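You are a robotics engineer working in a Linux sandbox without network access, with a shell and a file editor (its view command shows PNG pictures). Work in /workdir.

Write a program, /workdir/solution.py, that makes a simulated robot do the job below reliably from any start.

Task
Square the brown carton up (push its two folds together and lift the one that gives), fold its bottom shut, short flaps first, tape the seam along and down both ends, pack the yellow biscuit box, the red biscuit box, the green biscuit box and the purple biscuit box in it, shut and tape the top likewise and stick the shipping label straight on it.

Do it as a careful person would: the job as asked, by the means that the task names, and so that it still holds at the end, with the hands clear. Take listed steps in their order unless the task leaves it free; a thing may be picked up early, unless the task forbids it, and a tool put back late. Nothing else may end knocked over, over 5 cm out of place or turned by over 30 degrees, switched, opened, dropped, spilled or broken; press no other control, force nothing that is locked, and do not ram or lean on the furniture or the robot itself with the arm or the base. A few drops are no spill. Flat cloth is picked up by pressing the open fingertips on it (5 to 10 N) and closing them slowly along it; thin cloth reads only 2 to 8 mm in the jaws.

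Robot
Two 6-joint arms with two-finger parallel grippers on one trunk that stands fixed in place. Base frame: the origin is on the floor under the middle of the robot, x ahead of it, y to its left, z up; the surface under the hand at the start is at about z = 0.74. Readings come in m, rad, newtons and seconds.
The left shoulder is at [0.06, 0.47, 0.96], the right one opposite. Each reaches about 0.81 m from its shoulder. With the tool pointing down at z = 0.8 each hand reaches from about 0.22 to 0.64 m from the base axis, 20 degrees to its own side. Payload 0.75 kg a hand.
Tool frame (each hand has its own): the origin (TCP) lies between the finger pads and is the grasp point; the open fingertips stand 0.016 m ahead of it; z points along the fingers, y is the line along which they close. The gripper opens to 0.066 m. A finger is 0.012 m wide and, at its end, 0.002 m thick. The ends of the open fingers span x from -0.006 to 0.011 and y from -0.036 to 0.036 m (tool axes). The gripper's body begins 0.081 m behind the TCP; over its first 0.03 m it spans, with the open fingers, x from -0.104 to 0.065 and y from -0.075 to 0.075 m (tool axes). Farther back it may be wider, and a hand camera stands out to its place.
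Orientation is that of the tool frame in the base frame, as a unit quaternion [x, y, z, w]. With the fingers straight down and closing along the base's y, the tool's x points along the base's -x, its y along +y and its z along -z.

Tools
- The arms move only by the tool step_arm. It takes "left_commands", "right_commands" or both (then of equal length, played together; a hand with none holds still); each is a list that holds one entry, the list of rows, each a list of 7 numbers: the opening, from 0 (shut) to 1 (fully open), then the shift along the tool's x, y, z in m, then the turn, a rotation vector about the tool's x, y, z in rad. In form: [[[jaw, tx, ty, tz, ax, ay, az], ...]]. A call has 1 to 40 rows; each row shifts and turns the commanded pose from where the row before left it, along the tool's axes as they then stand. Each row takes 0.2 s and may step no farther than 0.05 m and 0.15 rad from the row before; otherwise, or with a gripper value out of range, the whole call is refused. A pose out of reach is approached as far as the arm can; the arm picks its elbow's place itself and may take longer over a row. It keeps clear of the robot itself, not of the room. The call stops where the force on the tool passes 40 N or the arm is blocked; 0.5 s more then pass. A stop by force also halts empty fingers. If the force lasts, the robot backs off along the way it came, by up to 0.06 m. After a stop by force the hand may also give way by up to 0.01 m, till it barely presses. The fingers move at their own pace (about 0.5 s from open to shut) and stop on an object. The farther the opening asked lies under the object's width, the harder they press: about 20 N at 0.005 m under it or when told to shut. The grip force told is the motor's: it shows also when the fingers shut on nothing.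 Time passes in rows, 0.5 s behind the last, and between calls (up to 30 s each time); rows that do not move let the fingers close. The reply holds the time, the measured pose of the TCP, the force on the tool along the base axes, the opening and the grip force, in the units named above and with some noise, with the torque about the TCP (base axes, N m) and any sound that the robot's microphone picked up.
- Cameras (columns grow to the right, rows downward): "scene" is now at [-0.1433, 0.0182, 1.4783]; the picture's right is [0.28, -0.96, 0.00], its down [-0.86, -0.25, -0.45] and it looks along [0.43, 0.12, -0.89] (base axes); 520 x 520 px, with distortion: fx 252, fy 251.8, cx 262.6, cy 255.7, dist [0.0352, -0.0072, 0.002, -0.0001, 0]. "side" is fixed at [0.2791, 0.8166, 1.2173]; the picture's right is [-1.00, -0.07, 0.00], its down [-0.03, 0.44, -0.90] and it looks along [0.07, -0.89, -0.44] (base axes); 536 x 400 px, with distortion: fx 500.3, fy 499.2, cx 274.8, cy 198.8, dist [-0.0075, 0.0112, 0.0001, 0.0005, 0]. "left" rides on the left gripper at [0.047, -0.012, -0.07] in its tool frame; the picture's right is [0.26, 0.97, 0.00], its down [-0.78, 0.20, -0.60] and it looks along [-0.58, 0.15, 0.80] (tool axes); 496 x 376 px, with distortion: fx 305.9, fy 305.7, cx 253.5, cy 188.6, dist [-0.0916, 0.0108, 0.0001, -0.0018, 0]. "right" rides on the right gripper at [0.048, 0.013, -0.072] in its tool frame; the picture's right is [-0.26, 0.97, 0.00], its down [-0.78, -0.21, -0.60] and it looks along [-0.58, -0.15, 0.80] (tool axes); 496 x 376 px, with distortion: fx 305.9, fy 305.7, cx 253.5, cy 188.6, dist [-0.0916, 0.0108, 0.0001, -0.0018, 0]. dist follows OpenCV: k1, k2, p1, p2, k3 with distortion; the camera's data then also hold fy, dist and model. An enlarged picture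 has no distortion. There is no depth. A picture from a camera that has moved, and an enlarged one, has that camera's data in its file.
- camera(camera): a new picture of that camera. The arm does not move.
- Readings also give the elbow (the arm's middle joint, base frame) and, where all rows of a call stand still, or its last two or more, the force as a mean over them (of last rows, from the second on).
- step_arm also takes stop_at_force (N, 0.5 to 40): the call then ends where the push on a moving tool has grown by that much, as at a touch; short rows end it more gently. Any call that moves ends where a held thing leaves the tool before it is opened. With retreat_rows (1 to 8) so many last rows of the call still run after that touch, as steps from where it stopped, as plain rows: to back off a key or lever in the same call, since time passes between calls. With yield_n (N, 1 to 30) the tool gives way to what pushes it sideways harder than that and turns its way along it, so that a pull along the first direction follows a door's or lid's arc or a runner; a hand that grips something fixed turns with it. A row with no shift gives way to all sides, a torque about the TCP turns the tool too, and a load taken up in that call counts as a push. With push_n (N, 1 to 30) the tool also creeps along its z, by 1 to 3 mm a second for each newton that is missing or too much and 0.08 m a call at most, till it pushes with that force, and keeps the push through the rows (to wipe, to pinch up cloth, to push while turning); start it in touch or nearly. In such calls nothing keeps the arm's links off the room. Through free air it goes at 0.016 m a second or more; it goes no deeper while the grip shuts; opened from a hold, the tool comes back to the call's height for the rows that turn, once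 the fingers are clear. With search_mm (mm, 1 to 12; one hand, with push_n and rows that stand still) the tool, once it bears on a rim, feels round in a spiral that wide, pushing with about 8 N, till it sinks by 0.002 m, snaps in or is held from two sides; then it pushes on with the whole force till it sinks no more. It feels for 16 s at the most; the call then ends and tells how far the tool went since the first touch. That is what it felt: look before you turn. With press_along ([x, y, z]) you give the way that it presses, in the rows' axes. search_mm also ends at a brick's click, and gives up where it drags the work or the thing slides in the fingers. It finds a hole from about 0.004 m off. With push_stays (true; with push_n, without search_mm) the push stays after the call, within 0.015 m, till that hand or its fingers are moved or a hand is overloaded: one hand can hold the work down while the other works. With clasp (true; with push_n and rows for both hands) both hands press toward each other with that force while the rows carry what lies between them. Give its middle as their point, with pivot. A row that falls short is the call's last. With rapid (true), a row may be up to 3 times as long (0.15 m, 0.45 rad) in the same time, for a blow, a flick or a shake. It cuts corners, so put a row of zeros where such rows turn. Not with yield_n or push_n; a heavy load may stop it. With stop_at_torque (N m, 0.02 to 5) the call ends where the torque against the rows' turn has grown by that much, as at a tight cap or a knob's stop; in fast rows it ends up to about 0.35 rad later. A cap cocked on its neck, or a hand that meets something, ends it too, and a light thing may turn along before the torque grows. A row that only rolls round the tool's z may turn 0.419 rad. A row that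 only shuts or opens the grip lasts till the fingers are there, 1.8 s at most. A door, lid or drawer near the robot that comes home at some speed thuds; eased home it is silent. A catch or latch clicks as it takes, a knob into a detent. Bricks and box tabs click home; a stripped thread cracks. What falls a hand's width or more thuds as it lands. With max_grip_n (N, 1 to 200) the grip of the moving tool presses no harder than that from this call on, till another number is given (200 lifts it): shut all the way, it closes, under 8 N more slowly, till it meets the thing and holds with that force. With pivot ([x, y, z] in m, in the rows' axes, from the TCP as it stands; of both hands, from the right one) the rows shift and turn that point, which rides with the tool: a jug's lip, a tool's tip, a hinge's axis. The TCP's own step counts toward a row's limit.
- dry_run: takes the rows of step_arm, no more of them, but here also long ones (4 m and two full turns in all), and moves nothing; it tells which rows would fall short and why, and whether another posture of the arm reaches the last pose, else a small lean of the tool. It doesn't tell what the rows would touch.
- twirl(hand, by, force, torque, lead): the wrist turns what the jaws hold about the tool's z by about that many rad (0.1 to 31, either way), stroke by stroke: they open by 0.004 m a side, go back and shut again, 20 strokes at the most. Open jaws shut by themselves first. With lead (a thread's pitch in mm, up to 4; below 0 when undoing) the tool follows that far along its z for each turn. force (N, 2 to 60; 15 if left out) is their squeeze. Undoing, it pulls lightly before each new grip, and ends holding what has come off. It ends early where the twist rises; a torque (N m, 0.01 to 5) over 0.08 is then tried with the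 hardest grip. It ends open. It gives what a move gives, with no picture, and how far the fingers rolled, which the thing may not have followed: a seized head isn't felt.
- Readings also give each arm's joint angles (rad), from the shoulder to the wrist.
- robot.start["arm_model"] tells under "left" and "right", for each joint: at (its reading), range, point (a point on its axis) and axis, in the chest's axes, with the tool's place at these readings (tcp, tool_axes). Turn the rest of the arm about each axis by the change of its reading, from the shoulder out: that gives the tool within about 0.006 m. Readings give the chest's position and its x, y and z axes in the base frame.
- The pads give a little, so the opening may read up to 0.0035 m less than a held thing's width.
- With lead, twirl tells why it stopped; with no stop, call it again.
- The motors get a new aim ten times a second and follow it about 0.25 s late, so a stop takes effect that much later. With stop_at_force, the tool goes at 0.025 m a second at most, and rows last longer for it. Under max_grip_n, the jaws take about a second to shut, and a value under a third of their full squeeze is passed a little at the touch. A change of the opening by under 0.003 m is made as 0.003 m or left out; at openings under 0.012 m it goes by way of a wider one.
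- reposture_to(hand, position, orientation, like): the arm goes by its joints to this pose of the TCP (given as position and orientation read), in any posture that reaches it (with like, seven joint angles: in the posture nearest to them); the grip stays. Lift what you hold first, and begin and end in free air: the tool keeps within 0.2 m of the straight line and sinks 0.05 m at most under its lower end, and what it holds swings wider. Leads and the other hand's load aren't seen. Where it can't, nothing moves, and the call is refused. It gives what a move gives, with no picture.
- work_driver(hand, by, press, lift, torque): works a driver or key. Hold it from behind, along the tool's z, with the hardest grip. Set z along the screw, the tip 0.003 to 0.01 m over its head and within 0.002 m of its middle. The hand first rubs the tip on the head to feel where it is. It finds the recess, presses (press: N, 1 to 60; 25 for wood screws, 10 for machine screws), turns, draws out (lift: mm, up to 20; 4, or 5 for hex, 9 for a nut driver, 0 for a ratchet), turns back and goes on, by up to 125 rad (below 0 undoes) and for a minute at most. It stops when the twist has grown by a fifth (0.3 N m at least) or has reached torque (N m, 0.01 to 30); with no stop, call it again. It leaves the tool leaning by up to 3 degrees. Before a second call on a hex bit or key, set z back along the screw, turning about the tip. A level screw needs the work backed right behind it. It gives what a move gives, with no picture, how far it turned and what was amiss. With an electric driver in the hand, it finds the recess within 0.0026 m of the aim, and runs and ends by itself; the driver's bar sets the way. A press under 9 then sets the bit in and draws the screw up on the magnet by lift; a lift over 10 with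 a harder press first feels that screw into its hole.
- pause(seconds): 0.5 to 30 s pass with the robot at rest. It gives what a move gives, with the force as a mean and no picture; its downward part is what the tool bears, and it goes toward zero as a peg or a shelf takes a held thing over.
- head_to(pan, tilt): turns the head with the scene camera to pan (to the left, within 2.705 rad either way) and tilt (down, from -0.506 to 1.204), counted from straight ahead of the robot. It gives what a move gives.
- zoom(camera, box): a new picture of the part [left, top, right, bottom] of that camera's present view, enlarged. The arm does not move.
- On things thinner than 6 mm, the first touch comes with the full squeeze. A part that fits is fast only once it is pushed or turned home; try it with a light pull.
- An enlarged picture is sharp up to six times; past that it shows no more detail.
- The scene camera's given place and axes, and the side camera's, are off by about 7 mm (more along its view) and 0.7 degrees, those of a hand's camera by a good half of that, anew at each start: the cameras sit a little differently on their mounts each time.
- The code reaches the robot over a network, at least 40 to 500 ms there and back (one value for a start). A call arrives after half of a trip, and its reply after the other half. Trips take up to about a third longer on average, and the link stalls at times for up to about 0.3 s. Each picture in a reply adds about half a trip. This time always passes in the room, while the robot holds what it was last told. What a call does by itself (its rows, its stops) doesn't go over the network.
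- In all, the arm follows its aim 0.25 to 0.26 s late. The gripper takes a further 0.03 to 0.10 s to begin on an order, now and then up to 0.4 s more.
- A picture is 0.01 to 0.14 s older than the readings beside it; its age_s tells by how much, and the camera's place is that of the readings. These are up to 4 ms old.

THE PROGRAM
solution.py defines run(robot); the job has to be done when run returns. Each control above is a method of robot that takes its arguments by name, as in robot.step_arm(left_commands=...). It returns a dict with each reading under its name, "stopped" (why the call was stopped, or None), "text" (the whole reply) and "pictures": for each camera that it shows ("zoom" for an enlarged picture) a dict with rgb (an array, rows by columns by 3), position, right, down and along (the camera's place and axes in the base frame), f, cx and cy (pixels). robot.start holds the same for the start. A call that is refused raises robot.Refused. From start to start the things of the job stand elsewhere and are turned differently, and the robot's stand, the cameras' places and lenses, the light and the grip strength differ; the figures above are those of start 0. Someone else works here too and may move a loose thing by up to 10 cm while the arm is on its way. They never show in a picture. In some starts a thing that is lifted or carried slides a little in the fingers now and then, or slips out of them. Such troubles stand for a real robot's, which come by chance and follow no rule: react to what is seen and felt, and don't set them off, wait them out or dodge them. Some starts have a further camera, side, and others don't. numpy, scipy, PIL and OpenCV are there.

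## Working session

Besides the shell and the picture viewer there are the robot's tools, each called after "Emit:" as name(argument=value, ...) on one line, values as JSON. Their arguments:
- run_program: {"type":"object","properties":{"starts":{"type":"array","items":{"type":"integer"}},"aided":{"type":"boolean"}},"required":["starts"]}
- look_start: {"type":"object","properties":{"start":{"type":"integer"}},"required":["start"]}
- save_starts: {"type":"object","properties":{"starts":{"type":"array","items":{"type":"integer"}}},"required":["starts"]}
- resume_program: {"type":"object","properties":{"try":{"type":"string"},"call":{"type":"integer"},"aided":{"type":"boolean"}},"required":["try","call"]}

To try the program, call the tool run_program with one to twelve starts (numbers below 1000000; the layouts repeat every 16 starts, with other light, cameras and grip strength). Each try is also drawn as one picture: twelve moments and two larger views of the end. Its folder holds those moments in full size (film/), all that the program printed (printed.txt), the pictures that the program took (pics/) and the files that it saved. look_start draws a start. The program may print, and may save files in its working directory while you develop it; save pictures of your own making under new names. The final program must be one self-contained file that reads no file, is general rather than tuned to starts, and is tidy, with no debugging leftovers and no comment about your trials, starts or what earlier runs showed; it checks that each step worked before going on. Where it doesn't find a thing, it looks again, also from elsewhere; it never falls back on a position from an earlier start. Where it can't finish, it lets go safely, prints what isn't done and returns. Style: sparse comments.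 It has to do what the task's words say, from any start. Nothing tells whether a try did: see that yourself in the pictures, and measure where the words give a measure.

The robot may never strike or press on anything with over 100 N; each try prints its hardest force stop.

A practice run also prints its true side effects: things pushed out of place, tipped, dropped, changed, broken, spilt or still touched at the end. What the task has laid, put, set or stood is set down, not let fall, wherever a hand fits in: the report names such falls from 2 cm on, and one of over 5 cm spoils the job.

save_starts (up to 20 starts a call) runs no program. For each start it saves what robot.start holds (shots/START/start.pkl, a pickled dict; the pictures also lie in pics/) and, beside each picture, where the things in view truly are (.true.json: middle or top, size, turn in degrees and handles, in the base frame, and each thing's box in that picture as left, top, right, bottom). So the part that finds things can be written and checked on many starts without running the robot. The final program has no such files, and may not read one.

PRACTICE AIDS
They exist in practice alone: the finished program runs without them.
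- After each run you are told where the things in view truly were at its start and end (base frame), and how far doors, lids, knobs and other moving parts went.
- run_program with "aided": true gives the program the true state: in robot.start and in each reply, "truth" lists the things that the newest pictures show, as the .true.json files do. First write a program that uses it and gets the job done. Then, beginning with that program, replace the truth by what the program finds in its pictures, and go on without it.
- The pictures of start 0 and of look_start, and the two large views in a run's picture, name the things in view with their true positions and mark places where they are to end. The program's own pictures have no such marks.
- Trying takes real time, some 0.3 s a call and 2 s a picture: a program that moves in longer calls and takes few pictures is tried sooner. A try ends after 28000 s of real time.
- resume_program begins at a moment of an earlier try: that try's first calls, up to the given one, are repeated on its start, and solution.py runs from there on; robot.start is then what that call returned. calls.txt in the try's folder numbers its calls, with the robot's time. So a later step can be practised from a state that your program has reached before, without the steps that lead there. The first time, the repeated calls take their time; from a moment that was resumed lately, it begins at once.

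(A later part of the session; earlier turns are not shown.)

```bash
cd /workdir; cat src/plan.py
```

```text
def apart(A, B):
    """The distance between two places of the carton, a degree counting as two millimetres."""
    return np.linalg.norm((A - B)[:2, 3]) + 0.002 * abs(wrap(yaw_of(A) - yaw_of(B)))


def taping_places(C, xs=(), ys=steps(-0.075, 0.015, 0.015), yaws=(30, 24, 36)):
    """Places for the standing carton, beginning with those where the gun is worked most easily."""
    usual = 0.37 if C[2, 3] < UPSIDE_DOWN else 0.32
    xs = xs if len(xs) else usual + steps(-0.012, 0.024, 0.012)
    best = ranked(lambda x, y, yaw: abs(x - usual) + abs(y + 0.03) + 0.002 * abs(yaw - 30), xs, ys, yaws)
    return [(flat(x, y, C[2, 3], yaw),) for x, y, yaw in best]


class Job(Moves):
    """The steps of the job; each looks first, so it can be begun again after a mishap."""

    def __init__(self, rig, sight):
        super().__init__(rig, sight)
        self.C, self.G, self.next, self.flaps, self.creased = None, None, None, OPEN, False
        self.packed, self.top, self.stack, self.needed = set(), None, 0.038, []

    def prepare(self):
        """Find the things, and use them to measure the true geometry of both arms."""
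        rig, sight = self.rig, self.sight
        rig.room["unknown"] = Block(flat(0.45, 0, TABLE + 0.04, 0), [0.55, 1.4, 0.08])
        self.jaws(1.0, rest=0)
        self.rig.park()
        sight.align_head()
        self.survey()
        del rig.room["unknown"]
        before, middle, shots = dict(sight.seen), at(self.C, [0.09, -0.05, 0.01]), {}
        for hand, s in SIGNS:
            shots[hand] = [sight.shoot(hand, q) for q in sight.lookouts(hand, middle + 0.04 * s * Y)]
            self.rig.park(hand)
        self.survey()
        things = [b for name, parts in sight.seen.items() for a, b in zip(before[name], parts) if apart(a.T, b.T) < 0.01]
        for hand, arm in rig.arms.items():
            sight.align_hand(hand, shots[hand], things, middle)
            arm.goal = pose_for(hand, arm.q)

    def survey(self):
        self.G = self.sight.gun()
        self.sight.label()
        for name in BISCUITS:
            self.sight.biscuit(name)
        self.C, _ = self.sight.unsquared(self.C)
        self.sight.surroundings()

    def look(self, C=None, *flaps):
        self.C, self.flaps = self.sight.standing(self.C if C is None else C, *flaps or [self.flaps])
        return self.C

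    def find_gun(self):
        """Where the gun lies; if it has been moved, so is, for the most part, the place where it belongs."""
        left_at, G = self.sight.seen.get("gun"), self.sight.gun()
        if left_at and apart(left_at[0].T, G) > 0.03:
            self.G = blend(self.G, G, 0.65)
        return G

    def watch(self):
        """Look for the things again that are no longer where they were."""
        finders = {name: partial(self.sight.biscuit, name) for name in BISCUITS} | {"gun": self.find_gun, "feeder": self.sight.label}
        for name, find in finders.items():
            try:
                self.sight.confirm(name, 0.012)
            except (Failed, KeyError):
                with suppress(Failed):
                    find()

    def recover(self):
        """After a mishap: stop pushing, put down what is still held and take the hands away."""
        rig = self.rig
        with suppress(Failed):
            rig.move(push=dict.fromkeys(HANDS, 0 * Z), rest=2)
        rig.room.pop("shut carton", None)
        for hand, arm in rig.arms.items():
            if rig.opening(hand) < 0.012 or arm.jaw > 0:
                rig.load[hand] = []
            with suppress(Failed):
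                if not rig.load[hand]:
                    rig.go(hand, jaw=np.clip((rig.opening(hand) + 0.015) / 0.066, 0.3, 1), rest=2)
        for hand in HANDS:
            back = -rig.goal(hand)[:3, 2] * (not rig.load[hand])
            for away in (0.02 * Z + 0.05 * back, 0.05 * Z):
                with suppress(Failed):
                    rig.go(hand, shifted(rig.goal(hand), away), speed=0.08)
        for hand in 2 * sorted(HANDS, key=lambda h: not rig.load[h]):
            with suppress(Failed):
                if rig.load[hand] and rig.load[hand][0].colour:
                    self.put_down(hand, self.taken_at)
                elif rig.load[hand]:
                    rig.enter(hand, carrying(SWING))
                    self.put_gun_back()
                rig.park(hand)

    def around(self, *but):
        return [block for name, block in self.rig.room.items() if name not in but]

    def make_room(self, *work):
        """Think the work through, and set aside the boxes that stand in its way."""
        for _ in range(len(BISCUITS) + 1):
            trial = self.trial(self.rig.floor)
            for step in work:
                step(trial)
            earlier, self.needed = self.needed, self.needed + trial.rig.swept
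            if not trial.rig.in_the_way:
                return
            if not all(self.set_aside(name, trial.rig.room["carton"]) for name in sorted(trial.rig.in_the_way)):
                if not earlier and len(work) == 1:
                    raise Failed("there is no free place for the boxes")
                work, self.needed = work[:1], []

    def set_aside(self, name, carton):
        """Move a box to the nearest free place, if possible one from which it can be packed into carton; False if there is none."""
        box, others, needed = self.sight.biscuit(name), self.around(name), np.vstack(self.needed)
        ways, fixed = list(islice(grips(box, others, FETCHING), 6)), self.around(*BISCUITS) + [carton]
        places = ranked(lambda x, y, yaw: np.hypot(x - box.T[0, 3], y - box.T[1, 3]) + 0.001 * abs(yaw),
                        steps(0.24, 0.62, 0.01), steps(round(self.G[1, 3], 2) + 0.03, 0.36, 0.01), (0, -30, 30, -60, 60, 90))
        free = [Block(flat(x, y, box.T[2, 3], yaw), 2 * box.half, name) for x, y, yaw in places]
        free = [there for there in free if gap(there.points(), others, False) > 0.01 and there.gap(needed) > 0.012]
        for onward, there in product((PACKING[:24], FETCHING[:40]), free):
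            if apart(there.T, box.T) > 0.02 and any(grips(there, fixed, onward)):
                for (hand, grip), end in product(ways, (0, 180)):
                    T = there.T @ frame(turn(Z, end)) @ inv(hold(grip))
                    if has_room(hand, T, others):
                        self.note("aside", name, hand, there.T)
                        self.pick(name, hand, grip)
                        self.put_down(hand, T)
                        self.sight.last[name][:3] = place_of(there.T)
                        self.rig.park(hand)
                        self.sight.biscuit(name)
                        return True
        return False

    def square_up(self):
        def open_up(job, F):
            job.rig.fits(part(F, [0, -WIDE * cos(angle), 0.005], [0.227, 0.191 + 0.134 * cos(angle), 0.01]))
            usual = np.clip(F[1, 3] + 0.1, 0.02, 0.12)
            ways = ranked(lambda travel, hand: abs(travel - usual) + abs(hand[0]) + 0.002 * hand[1],
                          (0.03, 0.06, 0.09, 0.12), ((0, 0), (-0.025, 0), (-0.025, 15), (-0.025, 21), (-0.025, 27), (-0.035, 27)))
            job.C = job.perform(Job.square, [(F, angle, travel, *hand) for travel, hand in ways])

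        def bring(job, goal):
            job.perform(Job.drag, [(F, goal, x, bulge) for bulge in (0, 0.015, 0.03, -0.015) for x in (0, 0.03, 0.06, 0.09) if at(F, [x, -WIDE, 0])[0] > 0.26])
            job.rig.park()

        def rehearse(job, goal):
            open_up(job, goal)
            if apart(goal, F) > 0.01:
                bring(job, goal)
            job.bottom_up()

        F, angle = self.sight.unsquared(self.C)
        if angle < 10:
            goals = [flat(x, round(F[1, 3], 2) + dy, TABLE, yaw) for x, dy, yaw in product((0.335, 0.32, 0.35, 0.308), steps(-0.06, 0.13, 0.01), (0, -6))]
            goals.sort(key=lambda T: apart(T, F) + 2 * abs(T[0, 3] - 0.335) + 0.004 * abs(yaw_of(T)))
            goal, = self.plan(rehearse, [(T,) for T in [F] * bool(abs(yaw_of(F)) < 9 and 0.3 < F[0, 3] < 0.36) + goals])
            for _ in range(3):
                if apart(goal, F) > 0.012 or apart(goal, F) > 0.003 and self.rating(rehearse, (F,)) < 0.35:
                    bring(self, goal)
                    F, angle = self.sight.unsquared(goal)
                    self.watch()
        self.C = F
        if angle < 74:
            open_up(self, F)
            self.C, angle = self.sight.unsquared(self.C, 85)
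        if angle < 74:
            raise Failed("the carton did not stay open")

    def stand_up(self, bottom, places, then=None):
        """Stand the lying carton at the first place that leaves room for what follows."""
        def stand(job, C, pitch):
            job.next = C
            job.stand(lying_frame(F, angle), C, pitch)
            job.look(C, OPEN)

        def rehearse(job, C, pitch):
            stand(job, C, pitch)
            if then:
                then(job)

        if self.next is not None and self.sight.has_become(standing_parts(self.next)):
            self.look(self.next, OPEN)
        else:
            F, angle = self.sight.lying(self.C, 85, bottom)
            stand(self, *self.plan(rehearse, [(C, pitch) for C in places for pitch in (41, 35)]))

    def bottom_up(self):
        places = ranked(lambda x, y: abs(x - 0.305) + abs(y + 0.025), (0.29, 0.305, 0.32), steps(-0.085, 0.02, 0.015))
        self.stand_up(OPEN, [flat(x, y, UPSIDE_DOWN, 0) for x, y in places])

    def fold(self):
        """Fold the upper flaps, short ones first, and leave the carton where it can be taped."""
        def bend_at(job, middle):
            job.long_flaps(C, bent, middle, middle)

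        def fold_long(job, D):
            job.perform(Job.long_flaps, [(C, bent, D, D), (C, bent, middle, D)])
            job.rig.park()
            job.look(D, AJAR)

        def rehearse(job, D):
            job.C = D
            job.tape_here()
            fold_long(job, D)

        far, _, near, _ = self.flaps
        self.look(None, self.flaps, (far, 85, near, 85), (0, 85, 0, 85), AJAR)
        for _ in range(4):
            if self.creased and min(self.flaps[1::2]) > 76:
                break
            self.creased = self.short_flaps(self.C)
            self.rig.park()
            self.look(None, (far, 85, near, 85), (far, 0, near, 85), (far, 85, near, 0))
        else:
            raise Failed("the short flaps spring back")
        C, bent = self.C, {s: max(angle, -50) * (abs(angle) > 8) for s, angle in zip((-1, 1), self.flaps[::2])}
        middle, = self.plan(bend_at, taping_places(C, steps(0.29, 0.41, 0.03), steps(-0.1, 0.1, 0.025), (30, 20, 5, -8)))
        fold_long(self, *self.plan(rehearse, taping_places(C)[:30]))
        if min(self.flaps[::2]) < 28:
            raise Failed("the long flaps did not fold")

    def shift(self, D):
        self.slide(self.C, D)
        self.rig.park()
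        self.look(D)

    def tape(self):
        def rehearse(job, D):
            job.shift(D)
            job.tape_here()

        self.look(None, self.flaps, AJAR, (70, 85, 70, 85))
        if self.rating(Job.tape_here, ()) < 0.1:
            self.shift(*self.plan(rehearse, taping_places(self.C)[:30]))
        self.tape_here()

    def tape_here(self):
        def press_and_tack(job, pitch, yaw):
            job.press_shut(C, pitch, yaw)
            if apart(C, job.look(None, SHUT)) > 0.012:
                raise Failed("the fingers missed a flap")
            job.take_gun(G)
            job.tack(job.C)

        def pin_and_strip(job, pitch, yaw):
            job.hold_aside(job.C, pitch, yaw)
            for _ in range(3):
                if job.strip(job.look(None, SHUT)):
                    break

        C, G = self.C, self.find_gun()
        self.perform(press_and_tack, ranked(lambda pitch, yaw: abs(pitch - 32) + 0.5 * abs(yaw), (35, 28, 42, 23), (0, 8, -8, 15, -15, 25, -25)))
        self.perform(pin_and_strip, [(pitch, yaw) for pitch in (36, 30, 42) for yaw in (70, 55, 85)])
        self.put_gun_back()
        self.lift_off("left")
        self.rig.park()
        self.sight.gun()
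        self.look(None, SHUT, AJAR)
        if min(self.flaps[::2]) < 55:
            raise Failed("the tape does not hold the flaps")
        for place in self.sight.untaped(self.C):
            raise Failed(f"the {place} is not taped")

    def put_gun_back(self):
        middle = at(self.G, [0.093, 0, 0])
        self.perform(Job.return_gun, [(motion(middle, -0.015, 0, 0, 0, 0, yaw) @ self.G,) for yaw in (0, -5, -10, 5, -15)])

    def tip_over(self):
        def tip(job, D, *clasp):
            job.slide(C, D)
            job.rig.park()
            job.C = job.look(D, SHUT)
            job.next = flat(0.335, job.C[1, 3], TABLE, yaw_of(job.C))
            job.lay_down(job.C, 0.335, *clasp)
            job.rig.park()
            job.C, _ = job.sight.lying(job.next, 90, SHUT)

        def rehearse(job, *choice):
            tip(job, *choice)
            job.top_up()

        if self.next is not None and self.sight.has_become(lying_parts(*place_of(self.next), 90, SHUT)):
            self.C, _ = self.sight.lying(self.next, 90, SHUT)
        else:
            C = self.look(None, SHUT)
            places = ranked(lambda y, yaw, clasp: abs(y + 0.01) + 0.004 * abs(yaw) + 0.006 * clasp[0] + 3 * clasp[1],
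                            steps(-0.13, 0.11, 0.02), (0, -8, 8), ((6, 0), (10, 0), (10, 0.008)))
            tip(self, *self.plan(rehearse, [(flat(0.335, y, C[2, 3], yaw), *clasp) for y, yaw, clasp in places]))

    def top_up(self):
        def reach_boxes(job):
            job.open_wide()
            job.rig.fits(Block(job.rig.room["carton"].T, 2 * job.rig.room["carton"].half + 0.025))
            job.rig.in_the_way |= {name for name, box in job.rig.room.items() if name in BISCUITS and not any(grips(box, job.around(*BISCUITS), FETCHING))}

        places = ranked(lambda x, y: abs(x - 0.275) + abs(y + 0.015), (0.275, 0.29), steps(-0.06, 0.03, 0.015))
        self.stand_up(SHUT, [flat(x, y, RIGHT_WAY_UP, 0) for x, y in places], reach_boxes)

    def open_wide(self):
        self.look(None, OPEN, FLARED)
        if self.flaps[0] > -20:
            self.flare(self.C, -self.flaps[0])
            self.look(None, FLARED, OPEN)
        if self.flaps[0] > -20:
            raise Failed("the far flap springs back")

    def stow(self, hand, slot):
        self.perform(Job.put_in, [(hand, self.C, SLOTS[slot], self.stack if slot == 3 else 0.0065, lean) for lean in (18, 22, 14)])
        self.rig.park(hand)

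    def centre_box(self, name):
        """The short flaps have to pass the top box on both sides; returns whether there was nothing to do."""
        self.sight.last[name][:3] = place_of(self.C)
        try:
            box = self.sight.biscuit(name, TABLE + self.stack)
        except Failed:
            return True
        self.note("top box", inv(self.C) @ box.T, np.abs(at(inv(self.C), box.points())[:, 1]).max())
        if np.abs(at(inv(self.C), box.points())[:, 1]).max() > 0.033:
            for hand, grip in grips(box, self.sight.seen["carton"], PACKING, 0.004):
                self.pick(name, hand, grip)
                self.stow(hand, 3)
                return False
        del self.rig.room[name], self.sight.seen[name]
        return True

    def pack(self):
        def fetch(job):
            """Pack a box, keeping the handiest for the top; else move one to where it can be packed from."""
            ways = [(name, *way) for name, box in boxes.items() for way in islice(grips(box, job.around(name), PACKING), 1)]
            if not ways:
                if any(job.set_aside(name, job.rig.room["carton"]) for name in boxes if within_reach(job, name)):
                    return
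                raise Failed("the boxes are out of reach")
            handy = [name for name, box in boxes.items() if any(grips(box, job.around(*BISCUITS), PACKING[:2]))]
            name, hand, grip = min(ways, key=lambda way: ([way[0]] == handy, np.abs(np.abs(way[2][:3, 2]) - [sin(18), 0, cos(18)]).sum()))
            job.note("packing", name, hand, np.round(grip[:3, 2], 2))
            job.top = name
            job.pick(name, hand, grip)
            if len(job.packed) == 1:
                job.stack = 0.005 + 2 * boxes[name].half[2]
            job.stow(hand, len(job.packed))

        def within_reach(job, name):
            return any(grips(boxes[name], job.around(name), PACKING + FETCHING))

        def rehearse(job, D):
            job.shift(D)
            job.rig.fits(Block(job.rig.room["carton"].T, 2 * job.rig.room["carton"].half + 0.012))
            fetch(job)

        self.needed = [np.zeros((1, 3))]
        for _ in range(3 * len(BISCUITS)):
            C = self.look()
            self.packed = self.packed | self.sight.contents(C)
            if len(self.packed) == len(BISCUITS):
                return any(self.centre_box(self.top) for _ in range(3))
            boxes = {name: self.sight.biscuit(name) for name in BISCUITS if name not in self.packed}
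            if any(within_reach(self, name) for name in boxes):
                fetch(self)
            else:
                places = ranked(lambda x, y: abs(x - 0.28) + abs(y - C[1, 3]), (0.28, 0.3), steps(-0.1, 0.08, 0.02))
                self.shift(*self.plan(rehearse, [(flat(x, y, C[2, 3], 0),) for x, y in places]))
        raise Failed("the boxes do not stay in the carton")

    def stick_label(self):
        def stick(job, pitch, yaw):
            job.peel(L, pitch, yaw)
            C = job.look(None, SHUT)
            ways = ranked(lambda side, slope, roll: 5 * side + slope + 2 * roll, (-1, 1), (25, 32, 39), (0, 7, 14, 21) if yaw else (0,))
            job.perform(Job.lay_label, [(place(C, side), yaw, slope, -roll * np.sign(yaw)) for side, slope, roll in ways])
            job.rig.park()

        def place(C, side):
            return C @ flat(0.033 * side, 0, 0.003, -90)

        def stuck():
            C = self.look(None, SHUT)
            return [place(C, side) for side in (-1, 1) if self.sight.whiteness(place(C, side), *LABEL[:2]) > 0.25]

        if not stuck():
            L = self.sight.label()
            self.perform(stick, ranked(lambda pitch, yaw: abs(pitch - 30) + abs(yaw), (30, 24, 36, 42), steps(-60, 30, 15)))
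        for goal in stuck()[:1]:
            del self.sight.seen["carton"]
            if abs(wrap(yaw_of(self.sight.loose_label(goal, 0.008, 8)) - yaw_of(goal))) > 8:
                raise Failed("the label is stuck on crookedly")
            return
        raise Failed("the label is not on the carton")


SLOTS = (0.053,), (-0.016, 0.02, 0.007), (-0.054,), (0.0,)
WORK = {"finding the things": Job.prepare, "squaring the carton": Job.square_up, "standing it bottom up": Job.bottom_up, "folding the bottom": Job.fold,
        "taping the bottom": Job.tape, "tipping it over": Job.tip_over, "standing it top up": Job.top_up, "opening it wide": Job.open_wide,
        "packing the boxes": Job.pack, "folding the top": Job.fold, "taping the top": Job.tape, "sticking the label on": Job.stick_label}


def run(robot):
    rig = Rig(robot)
    carry_out(Job(rig, Sight(rig)), 0)


def carry_out(job, first):
    names, work = list(WORK), list(WORK.values())
    packing = work.index(Job.pack)
    for n in range(first, len(work)):
        job.next, job.creased = None, False
        for attempt in range(5):
            job.note("step", n, attempt)
            try:
                if 0 < n < packing:
                    job.watch()
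                    job.make_room(*work[n:packing if n == 1 else n + 1])
                work[n](job)
                break
            except (Failed, job.rig.robot.Refused, ValueError, IndexError, KeyError) as trouble:
                why = str(trouble)
                job.note("trouble", trouble)
                job.recover()
        else:
            print(f"Stopped because {why}. Not done: {', '.join(names[n:])}.")
            return
    print("Done.")
```

```bash
cd /workdir; cat src/sight.py
```

```text
LABEL_TOP, GUN_HEIGHT = TABLE + 0.075, TABLE + 0.029
LABEL = (0.09, 0.06, 0.0004)
ROLL = np.array([0.1295, 0.0273, 0])
PINCH = np.array([0.002, 0, 0.011])
GUN_PIECES = ("gun handle", "gun roll", "gun nose")
OPEN, FLARED, AJAR, SHUT = (0, 0, 0, 0), (-40, 0, 0, 0), (42, 85, 42, 85), (90, 90, 90, 90)
PLATE = [Block(frame(None, [-0.0317, 0, 0.828]), [0.4176, 1.206, 0.01], "dark"),
         Block(frame(None, [-0.2064, 0, 0.836]), [0.0848, 0.0848, 0.006], "white", True)]
STANDS = [Block(frame(None, [-0.01, y, 0.88]), [0.2, 0.2, 0.09]) for y in (-0.52, 0.52)] + [Block(frame(None, [-0.2, 0, 1]), [0.04, 0.04, 0.33])]
FINGERTIPS = [b for s in (1, -1) for b in (
    Block(frame(None, [0.004, s * 0.0338, TIP - 0.002]), [0.01, 0.0015, 0.004], "dark"),
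    part(frame(aim([0.337, -s * 0.087, 1], Y), [-0.001, s * 0.033, TIP]), [0.002, s * 0.0005, -0.016], [0.004, 0.001, 0.028], "dark"),
    part(frame(aim([-0.243, -s * 0.36, 1], Y), [0.009, s * 0.0345, TIP]), [-0.002, -s * 0.0005, -0.016], [0.004, 0.001, 0.028], "dark"))]


def lying_frame(F, angle):
    """The carton's middle when it lies on a long wall whose middle is F."""
    return F @ frame(np.column_stack([Y, Z, X]), [0, -WIDE * cos(angle), 0.003 + WIDE * sin(angle)])


def lying_parts(x, y, yaw, angle, bottom=OPEN):
    """The lying carton; its bottom, once shut, faces away from the robot."""
    return carton_parts(lying_frame(flat(x, y, TABLE, yaw), angle), angle, OPEN, bottom)


def standing_parts(C, angle=90, flaps=OPEN):
    """The carton under C, the middle of its upper creases; flaps go far, right, near, left."""
    below = OPEN if C[2, 3] > TABLE + WALL + FLAP / 2 else SHUT
    return carton_parts(C @ frame(turn(Z, 90), [0, 0, -WALL / 2]), angle, below, flaps)


def gun_parts(G):
    return [part(G, [0.001, 0, 0], [0.12, 0.022, 0.026], "red"), part(G, ROLL, [0.1075, 0.1075, 0.0487], "tape", True),
            part(G, ROLL, [0.072, 0.072, 0.051], "red", True), part(G, ROLLER, [0.024, 0.024, 0.05], "dark", True),
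            part(G, [0.145, -0.012, -0.0275], [0.2, 0.07, 0.003])]


def gun_blocks(G):
    return [part(G, [0.01, 0, 0], [0.14, 0.024, 0.03]), part(G, ROLL, [0.108, 0.108, 0.058], drum=True), part(G, [0.19, -0.015, 0], [0.114, 0.062, 0.058])]


def feeder_parts(x, y, yaw):
    L = flat(x, y, LABEL_TOP, yaw)
    return [Block(L, LABEL, "white"), part(L, [0.038, 0, -0.038], [0.118, 0.118, 0.074], "dark")]


def board_parts(x, y, yaw):
    return [part(flat(x, y, TABLE, yaw) @ frame(turn(Y, 17)), [0.002, 0, 0.154], [0.004, 0.412, 0.308], "white")]


def open_fingers(T):
    return [part(T, [0.003, s * 0.045, -0.025], [0.03, 0.024, 0.08]) for s in (1, -1)]


def table_grey(rgb):
    c = rgb.reshape(-1, 3) + 1.0
    return np.median(c[(np.abs(np.log(c / c[:, 1:2])).max(1) < 0.22) & (c[:, 1] > 70)], 0)


def plane(z):
    return np.stack(np.meshgrid(np.arange(0.1, 0.8, 0.004), np.arange(-0.6, 0.6, 0.004), z, indexing="ij"), -1)[:, :, 0]


class Sight:
    """Finds things by laying models of them on the pictures, and keeps the rig's room up to date."""

    def __init__(self, rig):
        self.rig, self.robot = rig, rig.robot
        self.fix, self.grey, self.mount, self.seen, self.last = np.eye(4), {}, {}, {}, {}
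        self.rated = {h: inv(rig.told(h)) @ View(self.robot.start["pictures"][h]).T for h in HANDS}

    def zoom(self, P, size):
        """The scene camera's enlarged view of everything within size of P."""
        whole = View(self.whole, self.fix)
        half = min(size * whole.K[0, 0] / at(inv(whole.T), P)[2], len(whole.rgb) / 2)
        corner = np.clip(whole.project(P) - half, 0, len(whole.rgb) - 2 * half)
        box = [int(v) for v in (*corner, *corner + int(2 * half))]
        return View(self.robot.zoom(camera="scene", box=box)["pictures"]["zoom"], self.fix, self.grey["scene"])

    def overview(self):
        return self.zoom([0.42, -0.03, TABLE], 0.5)

    def screens(self, *but):
        """What may hide a thing: the robot and the other things."""
        arms = [b for h in HANDS for b in carried(self.rig.pose(h), HAND) + [forearm(h, self.rig.joints(h))]]
        return [DECK, PLATE[0], *arms, *(b for name, parts in self.seen.items() if name not in but for b in parts)]

    def align_head(self):
        """Correct the scene camera's place by the robot's own base plate."""
        self.fix = np.eye(4)
        self.robot.head_to(pan=0.0, tilt=1.0)
        self.whole = self.robot.camera(camera="scene")["pictures"]["scene"]
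        whole = View(self.whole)
        self.grey["scene"] = table_grey(128 * whole.sample(whole.project(plane(TABLE)[35:125, 75:225])))
        views = [self.zoom(P, 0.22) for P in ([0.1, 0.45, 0.833], [0.1, -0.45, 0.833], [-0.22, 0.13, 0.833], [-0.22, -0.13, 0.833])]
        x, share = fit(views + [self.overview(), View(self.whole, grey=self.grey["scene"])], lambda *p: carried(motion(whole.eye, *p), PLATE), [0] * 6, [0.007] * 3 + [0.7] * 3, STANDS)
        if share > 0.5:
            self.fix = inv(whole.T) @ inv(motion(whole.eye, *x)) @ whole.T

    def unhidden(self, view, P, *but):
        """Which of the points no known thing hides."""
        screens = [Block(b.T, 2 * b.half + 0.008, drum=b.drum) for b in self.screens(*but)]
        depth = view.cast(screens, view.project(P).reshape(-1, 2))[1].reshape(P.shape[:-1])
        return depth > at(inv(view.T), P)[..., 2]

    def spots(self, name, view, colours, z, size, yaws=(0,), count=3):
        """Where a patch of these colours and this size may lie at height z, as x, y and yaw, likeliest first."""
        P = plane(z)
        rgb = view.sample(view.project(P))
        like = cv2.morphologyEx(np.max([likeness(rgb, c) for c in colours], 0), cv2.MORPH_CLOSE, np.ones((3, 3)))
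        like = (like - 0.4) * self.unhidden(view, P, name)
        around = np.stack(np.meshgrid(*[np.arange(-55, 56) * 0.004] * 2, indexing="ij"), -1)
        outside = [(np.abs(around @ turn(Z, yaw)[:2, :2]) - np.divide(size, 2)).max(2) for yaw in yaws]
        score = np.array([cv2.filter2D(like, -1, (d < 0) * 2.0 - (d < 0.016)) for d in outside])
        found = []
        for _ in range(count):
            k, i, j = np.unravel_index(score.argmax(), score.shape)
            found.append((*P[i, j, :2], yaws[k]))
            score[:, np.linalg.norm(P - P[i, j], axis=2) < 0.05] = -np.inf
        return found

    def find(self, name, model, guess, doubt, size, elsewhere, good=0.55, variants=lambda x: [x]):
        """The parameters of a thing's model: near guess, else near the guesses that elsewhere makes of other views."""
        def middle(x):
            return np.mean([b.T[:3, 3] for b in model(*x)], 0)

        def search(view, guesses):
            return max((fit([view], model, x, doubt, screens) for x in guesses), key=lambda r: r[1])

        def examine(view, x):
            """A later variant has to fit clearly better than the first."""
            first, *others = [search(view, [y]) for y in variants(x)]
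            return max([first] + [r for r in others if r[1] > first[1] + 0.08], key=lambda r: r[1])

        def sightings():
            if known:
                yield examine(self.zoom(middle(guess), size), guess)
            view = self.overview()
            x, _ = search(view, elsewhere(view))
            view = self.zoom(middle(x), size)
            yield examine(view, x)
            yield examine(view, search(view, elsewhere(view))[0])
            for view in self.peer(middle(guess) if known else np.array([0.42, 0, TABLE])):
                yield examine(view, search(view, known + elsewhere(view))[0])

        screens, known, best = self.screens(name), [] if guess is None else [guess], (None, 0.0)
        for x, share in sightings():
            self.note(name, x, share)
            best = max(best, (x, share), key=lambda r: r[1])
            if share >= good:
                break
        if best[1] < 0.7 * good:
            raise Failed(f"the {name} was not found")
        self.seen[name], self.last[name] = model(*best[0]), best[0]
        return best[0]

    def glance(self, hand, P, toward=-Z, within=40):
        """A view of P through an idle hand's camera, if it can get there."""
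        for q in self.lookouts(hand, P, 1, toward, within):
            self.rig.go(hand, jaw=1.0)
            shot = self.shoot(hand, q)
            self.rig.park(hand)
            yield self.hand_view(hand, shot)

    def peer(self, P):
        for hand in sorted(self.mount, key=lambda h: np.linalg.norm(P - SHOULDER[h])):
            if self.rig.parked(hand) and not self.rig.load[hand]:
                yield from self.glance(hand, P)

    def match(self, name, parts, doubt):
        """How far a thing lies from these parts, how well they fit it, and whether enough of it is in sight to tell."""
        middle, screens = np.mean([b.T[:3, 3] for b in parts], 0), self.screens(name)
        view = self.zoom(middle, 0.11 if name in BISCUITS else 0.22)
        x, share = fit([view], lambda x, y, yaw: carried(motion(middle, x, y, 0, 0, 0, yaw), parts), [0] * 3, [doubt, doubt, 600 * doubt], screens)
        colours = view.outline(parts, screens)[4]
        self.note("confirm " + name, x, share, (colours[:, 0] != colours[:, 1]).sum())
        return np.hypot(*x[:2]), share, (colours[:, 0] != colours[:, 1]).sum() > 25

    def confirm(self, name, within=0.006):
        """Fail if a thing is plainly no longer where it was seen."""
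        off, share, shown = self.match(name, self.seen[name], 0.005)
        if shown and (share < 0.3 or off > within):
            raise Failed(f"the {name} has been moved")

    def has_become(self, parts):
        """Whether the carton looks more like these parts than as it was last seen."""
        return self.match("carton", parts, 0.015)[1] > max(0.4, self.match("carton", self.seen["carton"], 0.015)[1])

    def between_fingers(self, hand, box):
        """A box as the open hand's own camera sees it from just above."""
        def model(x, y, yaw):
            return carried(motion(box.T[:3, 3], x, y, 0, 0, 0, yaw), [box])

        view = self.hand_view(hand, self.snap(hand))
        x, share = fit([view], model, [0] * 3, [0.005, 0.005, 3], open_fingers(self.rig.pose(hand)))
        self.note("near " + box.colour, x, share)
        if share < 0.3 or np.hypot(*x[:2]) > 0.015:
            raise Failed(f"the {box.colour} box has been moved")
        return model(*x)[0]

    def note(self, *what):
        pass

    def carton(self, model, guess, doubt, z, elsewhere=None, **options):
        def around(_):
            return [[guess[0] + dx, guess[1] + dy, guess[2] + yaw, *guess[3:]]
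                    for dx in np.linspace(-0.08, 0.08, 5) for dy in np.linspace(-0.08, 0.08, 5) for yaw in (-12, 0, 12)]

        x = self.find("carton", model, guess, doubt, 0.22, elsewhere or around, **options)
        T = flat(*x[:2], z, x[2])
        P = at(inv(T), np.vstack([b.points() for b in self.seen["carton"]]))
        self.rig.room["carton"] = part(T, (P.min(0) + P.max(0)) / 2, np.ptp(P, axis=0))
        return T, x[3:]

    def unsquared(self, F, angle=None):
        """The lying carton, flat or opened by any angle."""
        def elsewhere(view):
            places = self.spots("carton", view, ["card"], TABLE + 0.008, (0.227, 0.334), range(-60, 61, 4), 2)
            opened = [] if F is None else [(F[0, 3], F[1, 3] + dy, yaw_of(F), a) for dy in steps(-0.12, 0.06, 0.03) for a in (20, 40, 60, 80)]
            return [(x - WIDE * sin(yaw), y + WIDE * cos(yaw), yaw, 2) for x, y, yaw in places] + opened

        guess = None if F is None else [*place_of(F), angle or 2]
        F, (angle,) = self.carton(lying_parts, guess, (0.01, 0.01, 3, 8 if angle else 3), TABLE, elsewhere)
        return F, max(2.0, angle - 2) if angle < 10 else angle

    def lying(self, F, angle, bottom=OPEN, doubt=10):
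        """The lying carton: the middle of its lower wall, and the angle of its end walls."""
        F, (angle,) = self.carton(lambda *p: lying_parts(*p, bottom), [*place_of(F), angle], (0.012, 0.012, 4, doubt), TABLE)
        return F, angle

    def standing(self, C, *flaps):
        """The standing carton: the middle of its upper creases, and how far its upper flaps are folded, given guesses of that."""
        C, x = self.carton(lambda x, y, yaw, angle, *flaps: standing_parts(flat(x, y, C[2, 3], yaw), angle, flaps),
                           [*place_of(C), 90, *flaps[0]], [0.012, 0.012, 4, 2] + [1 if flaps[-1] is SHUT else 8] * 4, C[2, 3],
                           variants=lambda x: [x] + [[*x[:4], *other] for other in flaps[1:]])
        return C, x[1:]

    def biscuit(self, name, floor=TABLE):
        """A biscuit box as a block, whichever face it rests on."""
        def model(x, y, yaw, face):
            size = BOX[[[0, 1, 2], [0, 2, 1], [1, 2, 0]][round(face)]]
            return [Block(flat(x, y, floor + size[2] / 2, yaw), size, name)]

        def elsewhere(view):
            places = self.spots(name, view, [name], floor + 0.02, (0.085, 0.055), range(0, 180, 15), 2)
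            return [(x, y, yaw + more, face) for x, y, yaw in places for more in (0, -30, 30, 90) for face in range(3)]

        def faces(x):
            return [(*x[:2], x[2] + more, face) for face in range(3) for more in (0, 90)]

        self.find(name, model, self.last.get(name), (0.008, 0.008, 12, 0.001), 0.11, elsewhere, variants=faces)
        self.rig.room[name] = self.seen[name][0]
        return self.seen[name][0]

    def gun(self):
        def lying(x, y, yaw):
            return flat(x, y, GUN_HEIGHT, yaw) @ frame(None, -ROLL)

        def elsewhere(view):
            places = self.spots("gun", view, ["tape", "red"], GUN_HEIGHT + 0.01, (0.1, 0.1), count=2)
            return [(x, y, yaw) for x, y, _ in places for yaw in range(-60, 61, 20)]

        G = lying(*self.find("gun", lambda *p: gun_parts(lying(*p)), self.last.get("gun"), (0.01, 0.01, 8), 0.2, elsewhere))
        self.rig.room.update(zip(GUN_PIECES, gun_blocks(G)))
        return G

    def held_gun(self, grip, swings=(0,)):
        """The tool's pose in the frame of the gun that it holds, starting from the last such pose."""
        tool = self.rig.pose("right")

        def gun(swing, pry, twist, x, y, z):
            return tool @ motion(PINCH, 0, 0, 0, 0, swing, 0) @ motion(PINCH, 0, 0, 0, pry, 0, twist) @ inv(grip) @ frame(None, [x, y, z])

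        view = self.zoom(at(tool @ inv(grip), [0.11, 0, 0]), 0.2)
        screens = [b for b in self.screens("gun") if not np.allclose(b.T, tool @ HAND[0].T)]
        x, share = max((fit([view], lambda *p: gun_parts(gun(*p)), [swing] + [0] * 5, [8, 3, 3, 0.005, 0.0015, 0.0015], screens)
                        for swing in swings), key=lambda r: r[1])
        self.note("held", x, share)
        return inv(gun(*x)) @ tool if share > 0.3 else grip

    def untaped(self, C):
        """Which of the seam and its two ends show bare card; tape is much less blue."""
        def bare(view, line):
            rgb = view.sample(view.project(at(C, np.array(line)[:, None] + np.outer([-0.014, -0.007, 0.007, 0.014, -0.05, -0.04, 0.04, 0.05], X))))
            blue = rgb[..., 2] / (rgb[..., 0] + 0.01)
            lane = np.median(blue[:, :4], 1) / np.percentile(blue[:, 4:], 30)
            self.note("tape", view, at(C, line), lane)
            return ((lane > 0.88) & (lane < 1.25)).any()

        gaps = ["seam"] * int(bare(self.zoom(C[:3, 3], 0.14), [[0, y, 0.003] for y in steps(-0.09, 0.09, 0.01)]))
        for hand, s in SIGNS:
            wall = [[0, s * (LONG + 0.003), z] for z in steps(-0.03, -0.01, 0.005)]
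            gaps += [f"{hand} end" for view in self.glance(hand, at(C, wall[0]), unit(-s * C[:3, 1] - 0.6 * Z), 22) if bare(view, wall)]
        return gaps

    def contents(self, C):
        """The boxes whose colour shows through the carton's opening."""
        view = self.zoom(C[:3, 3], 0.14)
        rgb = view.sample(view.project(at(C, [[[x, y, 0] for x in steps(-0.06, 0.06, 0.004)] for y in steps(-0.095, 0.095, 0.004)])))
        self.note("contents", [round(likeness(rgb, name).sum()) for name in BISCUITS])
        return {name for name in BISCUITS if likeness(rgb, name).sum() > 35}

    def label(self):
        def elsewhere(view):
            return self.spots("feeder", view, ["white"], LABEL_TOP, LABEL[:2], range(-45, 46, 5), 4)

        self.find("feeder", feeder_parts, self.last.get("feeder"), (0.006, 0.006, 5), 0.12, elsewhere)
        self.rig.room.update(zip(("label", "feeder"), self.seen["feeder"]))
        return self.rig.room["label"].T

    def whiteness(self, T, length, width):
        """How much of a patch about T is white."""
        view = self.zoom(T[:3, 3], 0.14)
        P = [[[x, y, 0] for x in steps(-length / 2, length / 2, 0.004)] for y in steps(-width / 2, width / 2, 0.004)]
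        return likeness(view.sample(view.project(at(T, P))), "white").mean()

    def on_feeder(self):
        return self.whiteness(self.seen["feeder"][0].T @ flat(0.02, 0, 0, 0), 0.04, 0.05) > 0.3

    def loose_label(self, L, shift, yaw, tilt=0.01):
        """The label near L, given the doubts about its place, turn and tilt."""
        def moved(x, y, yaw, roll, slope):
            return motion(at(L, -0.033 * X), x, y, 0, 0, 0, yaw) @ L @ motion(-0.033 * X, 0, 0, 0, roll, slope, 0)

        return moved(*self.find("label", lambda *p: [Block(moved(*p), LABEL, "white")], [0] * 5, (shift, shift, yaw, tilt, tilt), 0.11, lambda _: [[0] * 5], 0.35))

    def surroundings(self):
        """Enter the instruction board and the things of other jobs in the room."""
        def elsewhere(_):
            return [(x, y, 0) for x in (0.61, 0.67) for y in np.linspace(-0.25, 0.15, 5)]

        self.find("board", board_parts, None, (0.02, 0.03, 3), 0.3, elsewhere, 0.3)
        self.rig.room["board"] = part(self.seen["board"][0].T, [0.01, 0, 0], [0.024, 0.42, 0.31])
        view, P = self.overview(), plane(TABLE)
        coloured = (np.ptp(view.sample(view.project(P)), axis=2) > 0.2) & self.unhidden(view, P)
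        other = cv2.erode(coloured.astype(np.uint8), np.ones((3, 3))) > 0
        edge = P[other & (P[..., 1] > 0.1) & (P[..., 0] < 0.55), 1].min(initial=0.6) - 0.006
        self.rig.room["low things"] = Block(flat(0.38, edge + 0.3, TABLE + 0.015, 0), [0.4, 0.6, 0.03])
        self.rig.room["tall things"] = Block(flat(0.5, edge + 0.5, TABLE + 0.07, 0), [0.6, 0.6, 0.14])

    def shoot(self, hand, q):
        self.rig.travel(hand, q)
        self.rig.go(hand, self.rig.goal(hand), rest=2)
        return self.snap(hand)

    def snap(self, hand):
        return self.rig.joints(hand), self.robot.camera(camera=hand)["pictures"][hand]

    def hand_view(self, hand, shot, faults=None):
        q, pic = shot
        fix = inv(pose_for(hand, q, FAULTLESS) @ self.rated[hand]) @ pose_for(hand, q, faults) @ self.mount[hand]
        return View(pic, fix, self.grey[hand])

    def lookouts(self, hand, target, count=12, toward=-Z, within=66):
        """Varied postures in free air from which the hand's camera sees target, looking roughly in one direction."""
        rng, ray, found = np.random.default_rng(1), self.rated[hand][:3, :3] @ unit([0, -0.25, 1]), []
        for R in Rot.random(20000, rng).as_matrix():
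            if R @ ray @ toward > cos(within) and (R[2, 0] < -0.5 or (count - len(found)) % 2):
                T = frame(R, target - R @ (rng.uniform(0.24, 0.36) * ray + self.rated[hand][:3, 3]))
                P = hand_points(T, 1)
                found += [q for q in postures(hand, T) if slack(q) > 0.2 and abs(q[4]) > 0.3 and abs(q[3]) < 1.9 and P[:, 2].min() > LABEL_TOP + 0.03
                          and gap(np.vstack([P, forearm(hand, q).points()]), self.rig.room.values()) > 0.04][:1]
                if len(found) == count:
                    break
        while found:
            yield found.pop(int(np.argmin([np.abs(q - self.rig.arms[hand].q).max() for q in found])))

    def align_hand(self, hand, shots, things, middle):
        """Work out the arm's true geometry from its camera's pictures of its fingertips and of known things."""
        self.grey[hand] = table_grey(np.array([pic["rgb"][::4, ::4] for _, pic in shots]))
        fingers = View(dict(shots[0][1], rgb=np.median([pic["rgb"] for _, pic in shots], 0)), grey=self.grey[hand])
        tool = fingers.T @ inv(self.rated[hand])
        shift, _ = max((fit([fingers], lambda *p: carried(tool @ frame(None, p), FINGERTIPS), depth * self.rated[hand][:3, 2], [0.004] * 3)
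                        for depth in (-0.016, -0.008, 0, 0.008, 0.016)), key=lambda r: r[1])
        doubt = np.r_[[0.003] * 3, [0.45] * 3, np.radians([1, 1, 1, 2, 2, 2]), [0.002] * 3, [0.3] * 3]

        def geometry(p):
            p = p * doubt
            return (motion(SHOULDER[hand], *p[:6]), p[6:12], frame(None, p[12:15])), motion(TIP * Z, *-shift, *p[15:]) @ self.rated[hand]

        def misfit(p):
            faults, mount = geometry(p)
            errors = [tool @ pose_for(hand, q, faults) @ mount @ inv(camera) for q, tool, camera in sightings]
            return np.r_[np.ravel([((at(E, middle) - middle) / 0.0012, rotvec(E[:3, :3]) / 0.005) for E in errors]), p]

        p = np.zeros(len(doubt))
        for spread in (1.3, 0.7, 0.3):
            faults, self.mount[hand] = geometry(p)
            sightings = []
            for q, pic in shots:
                view = self.hand_view(hand, (q, pic), faults)
                T = view.T @ inv(self.mount[hand])
                screens = [DECK] + open_fingers(T)
                x, share = fit([view], lambda *m: carried(inv(motion(T[:3, 3], *m)), things), [0] * 6, spread * np.repeat([0.008, 2.5], 3), screens)
                if share > 0.45:
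                    sightings.append((q, T @ inv(pose_for(hand, q, faults)), motion(T[:3, 3], *x) @ view.T))
            result = least_squares(misfit, p, loss="soft_l1", f_scale=2)
            p = result.x
            self.note(hand, len(sightings), np.std(result.fun[:-len(p)]), 1000 * shift, p)
        FAULTS[hand], self.mount[hand] = geometry(p)
        if len(sightings) < 5:
            raise Failed(f"the {hand} camera does not show the things")


class Foresight(Sight):
    """Sees what is expected."""

    def __init__(self, rig, sight):
        self.rig, self.seen, self.last = rig, dict(sight.seen), copy.deepcopy(sight.last)

    def find(self, name, model, guess, *how, **options):
        self.seen[name] = model(*guess)
        return np.array(guess)

    def held_gun(self, grip, swings=(0,)):
        return gun_grip(SWING)

    def between_fingers(self, hand, box):
        return box

    def whiteness(self, T, length, width):
        return 0.0

    def has_become(self, parts):
        return False

    def untaped(self, C):
        return []

    def confirm(self, name, within=0):
        pass
```

```bash
cd /workdir; ls runs/111_start53 | head -30; ls runs/111_start53/pics | head; cat src/eye.py
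```

```text
calls.txt
cp0.pkl
film
film.png
log.txt
pics
printed.txt
solution.py
v0012_gun.jpg
v0014_feeder.jpg
v0016_yellow.jpg
v0018_red.jpg
v0019_trouble.jpg
v0037_gun.jpg
v0038_feeder.jpg
v0039_yellow.jpg
v0041_red.jpg
v0042_trouble.jpg
v0060_gun.jpg
v0061_feeder.jpg
v0062_yellow.jpg
v0064_red.jpg
v0065_trouble.jpg
v0083_gun.jpg
v0084_feeder.jpg
v0085_yellow.jpg
v0087_red.jpg
v0088_trouble.jpg
000_left.json
000_left.png
000_right.json
000_right.png
000_scene.json
000_scene.png
000_side.json
000_side.png
006_scene.json
006_scene.png


# Hue with its half width, and least and most saturation, in light that makes the table grey.
COLOURS = {"card": (31, 10, 0.27, 0.57), "tape": (30, 10, 0.57, 1.1), "red": (2, 14, 0.35, 1.1),
           "yellow": (50, 11, 0.47, 1.1), "green": (122, 35, 0.17, 1.1), "purple": (280, 40, 0.17, 1.1)}


def likeness(rgb, colour):
    """From 0 to 1, how much of this colour each pixel is."""
    def ramp(value, width):
        return np.clip(0.5 + value / width, 0, 1)

    h, s, v = np.moveaxis(cv2.cvtColor(np.ascontiguousarray(rgb, np.float32), cv2.COLOR_RGB2HSV), -1, 0)
    if colour == "dark":
        return ramp(0.72 - v, 0.4) * ramp(0.14 - s * v, 0.06)
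    if colour == "white":
        return ramp(v - 1.12, 0.25) * ramp(0.24 - s, 0.1)
    hue, width, least, most = COLOURS[colour]
    return ramp(width - np.abs(wrap(h - hue)), 5) * ramp(s - least, 0.1) * ramp(most - s, 0.06) * ramp(v - 0.25, 0.1)


class View:
    """A picture with its camera."""

    def __init__(self, pic, fix=np.eye(4), grey=128.0):
        self.rgb = (pic["rgb"] / grey).astype(np.float32)
        self.K = np.array([[pic["f"], 0, pic["cx"]], [0, pic.get("fy", pic["f"]), pic["cy"]], [0, 0, 1.0]])
        self.dist = np.array(pic.get("dist", np.zeros(5)), float)
        R = Rot.from_matrix(np.column_stack([pic["right"], pic["down"], pic["along"]])).as_matrix()
        self.T = frame(R, pic["position"]) @ fix
        self.eye = self.T[:3, 3]

    def project(self, P):
        c = at(inv(self.T), P)
        x, y = np.moveaxis(c[..., :2] / np.maximum(c[..., 2:], 1e-3), -1, 0)
        k1, k2, p1, p2 = self.dist[:4]
        r2 = np.minimum(x * x + y * y, 4)
        k = 1 + k1 * r2 + k2 * r2 * r2
        u = x * k + 2 * p1 * x * y + p2 * (r2 + 2 * x * x)
        v = y * k + p1 * (r2 + 2 * y * y) + 2 * p2 * x * y
        return np.stack([self.K[0, 0] * u + self.K[0, 2], self.K[1, 1] * v + self.K[1, 2]], -1)

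    def rays(self, uv):
        n = cv2.undistortPoints(np.asarray(uv, float).reshape(-1, 1, 2), self.K, self.dist).reshape(-1, 2)
        return np.column_stack([n, np.ones(len(n))]) @ self.T[:3, :3].T

    def on_plane(self, uv, z):
        d = self.rays(uv)
        return self.eye + d * ((z - self.eye[2]) / d[:, 2])[:, None]

    def sample(self, uv):
        return cv2.remap(self.rgb, uv.astype(np.float32), None, cv2.INTER_LINEAR, borderMode=cv2.BORDER_REPLICATE)

    def cast(self, blocks, uv):
        """For each pixel the first block met (-1 for none), its depth and its normal."""
        rays = self.rays(uv)
        depth, normal = map(np.array, zip(*(b.hit(self.eye, rays) for b in blocks)))
        first = depth.argmin(0), np.arange(len(rays))
        return np.where(np.isfinite(depth[first]), first[0], -1), np.minimum(depth[first], 9), normal[first]

    def outline(self, parts, screens):
        """The visible edge points of a model: whose they are, where, their normals and the colours beside them."""
        def depth(P):
            return at(inv(self.T), P)[..., 2]

        step = 7 * max(0.05, np.median([depth(b.T[:3, 3]) for b in parts])) / self.K[0, 0]
        found = [(n, *b.edges(self.eye, step)) for n, b in enumerate(parts) if b.colour]
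        owner, place = np.concatenate([np.full(len(p), n) for n, p, _ in found]), np.vstack([p for _, p, _ in found])
        P = edge_points(parts, owner, place)
        uv = self.project(P)
        along = self.project(P + 1e-4 * np.vstack([d @ parts[n].T[:3, :3].T for n, _, d in found])) - uv
        normal = along[:, ::-1] * [1, -1] / (np.linalg.norm(along, axis=1, keepdims=True) + 1e-12)
        blocks = parts + list(screens)
        (a, da, na), (b, db, nb) = (self.cast(blocks, uv + s * normal) for s in (-0.3, 0.3))
        colours = np.array([b.colour or "hidden" for b in parts] + ["hidden"] * len(screens) + [""])[np.column_stack([a, b])]
        behind = np.column_stack([da, db]) > depth(P)[:, None] + 0.01
        colours[behind & (colours == "hidden")] = ""
        shown = (np.minimum(da, db) > depth(P) - 0.004) & ((a == owner) | (b == owner)) & (colours != "hidden").all(1)
        shown &= (colours[:, 0] != colours[:, 1]) | (np.abs((na * nb).sum(1)) < 0.9) | behind.any(1)
        shown &= ((uv > 4) & (uv < np.array(self.rgb.shape[1::-1]) - 5)).all(1)
        return owner[shown], place[shown], uv[shown], normal[shown], colours[shown]

    def steps(self, uv, normal, colours, reach):
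        """Along each normal, the four likeliest steps between the colours: their offsets and strengths."""
        t = np.arange(-reach - 4, reach + 5)
        line = uv[:, None] + t[:, None] * normal[:, None]
        rgb = np.mean([self.sample(line + s * normal[:, None, ::-1] * [1, -1]) for s in (-2, -1, 0, 1, 2)], 0)
        rise = np.linalg.norm(rgb[:, 2:] - rgb[:, :-2], axis=2)
        before, here, after = rise[:, 2:-4], rise[:, 3:-3], rise[:, 4:-2]
        gate = np.zeros_like(here)
        for colour in set(colours.ravel()) - {""}:
            like = likeness(rgb, colour)
            a, b = like[:, 1:-7], like[:, 7:-1]
            first, second = (colours == colour).T[..., None]
            gate = np.maximum(gate, np.where(first & second, 0.6 * np.minimum(a, b), (first * 1.0 - second) * (a - b)))
        strength = gate * here ** 2 / (here ** 2 + 0.06 ** 2) * ((here >= before) & (here > after))
        offset = t[4:-4] + np.clip(0.5 * (before - after) / (before + after - 2 * here - 1e-9), -0.5, 0.5)
        best = np.argsort(-strength, axis=1)[:, :4]
        return np.take_along_axis(offset, best, 1), np.take_along_axis(strength, best, 1)


def edge_points(parts, owner, place):
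    T, half = np.array([b.T for b in parts])[owner], np.array([b.half for b in parts])[owner]
    return np.einsum("nij,nj->ni", T[:, :3, :3], place * half) + T[:, :3, 3]


def fit(views, model, guess, doubt, screens=()):
    """The parameters that lay model(*parameters) on the pictures, and the share of its outline that was found."""
    guess, doubt = np.array(guess, float), np.array(doubt, float)
    x, rng = np.zeros(len(guess)), np.random.default_rng(0)
    for spread, starts in ((1.0, 120), (0.35, 30), (0.1, 1), (0.05, 1)):
        parts, *nudged = [model(*(guess + doubt * (x + d))) for d in np.vstack([0 * x, 0.01 * np.eye(len(x))])]
        rows = []
        for view in views:
            owner, place, uv, normal, colours = view.outline(parts, screens)
            if len(uv):
                J = np.column_stack([((view.project(edge_points(p, owner, place)) - uv) * normal).sum(1) / 0.01 for p in nudged])
                reach = int(np.clip(2.5 * spread * np.linalg.norm(J, axis=1).max(), 6, 90))
                rows.append((J, *view.steps(uv, normal, colours, reach), colours[:, 0] != colours[:, 1]))
        if sum(len(r[0]) for r in rows) < 8:
            return guess, 0.0
        J, offset, strength, outer = map(np.concatenate, zip(*rows))
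        D = spread * rng.normal(size=(starts, len(x))) * (np.arange(starts) > 0)[:, None]
        for width in np.geomspace(max(2.0, 0.3 * spread * np.median(np.linalg.norm(J, axis=1))), 1.2, 7):
            miss = offset - (D @ J.T)[..., None]
            near = strength * np.exp(-0.5 * (miss / width) ** 2)
            share = near / (near.sum(2, keepdims=True) + 0.3) / (2 * width) ** 2
            A = (J.T * share.sum(2)[:, None]) @ J + np.eye(len(x))
            D += np.linalg.solve(A, ((share * miss).sum(2) @ J - D - x)[..., None])[..., 0]
        found = (strength * np.exp(-0.5 * ((offset - (D @ J.T)[..., None]) / 1.8) ** 2)).max(2)
        best = np.argmax(found.sum(1) - 0.5 * ((D + x) ** 2).sum(1))
        x += D[best]
    return guess + doubt * x, float(found[best][outer].sum() / max(outer.sum(), 30))


def part(T, middle, size, colour=None, drum=False):
    return Block(T @ frame(None, middle), size, colour, drum)


def motion(pivot, *step):
    """A shift, and a turn about pivot by a rotation vector in degrees."""
    R = rotation(np.radians(step[3:]))
    return frame(R, pivot - R @ pivot + step[:3])


def carried(T, parts):
    return [Block(T @ b.T, 2 * b.half, b.colour, b.drum) for b in parts]


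def carton_parts(K, angle, bottom, top):
    """The carton about its middle K (x to the left wall, y to the back one, z to the top); flaps go front, right, back, left."""
    across = WIDE * np.array([-cos(angle), sin(angle), 0])
    corners = [LONG * X - across, -LONG * X - across, -LONG * X + across, LONG * X + across]
    parts = []
    for n, (a, b) in enumerate(zip(corners, corners[1:] + corners[:1])):
        along, length, hinge = unit(b - a), np.linalg.norm(b - a), WALL / 2 - 0.0035 * (n % 2)
        W = K @ frame(np.column_stack([along, np.cross(Z, along), Z]), (a + b) / 2)
        parts.append(part(W, [0, 0.0015, 0], [length, 0.003, WALL], "card"))
        for s, folds in ((-1, bottom), (1, top)):
            H = W @ frame(turn(X, s * folds[n]), [0, 0, s * hinge])
            parts.append(part(H, [0, 0.0015, s * FLAP / 2], [length - 0.004, 0.003, FLAP], "card"))
    return parts
```

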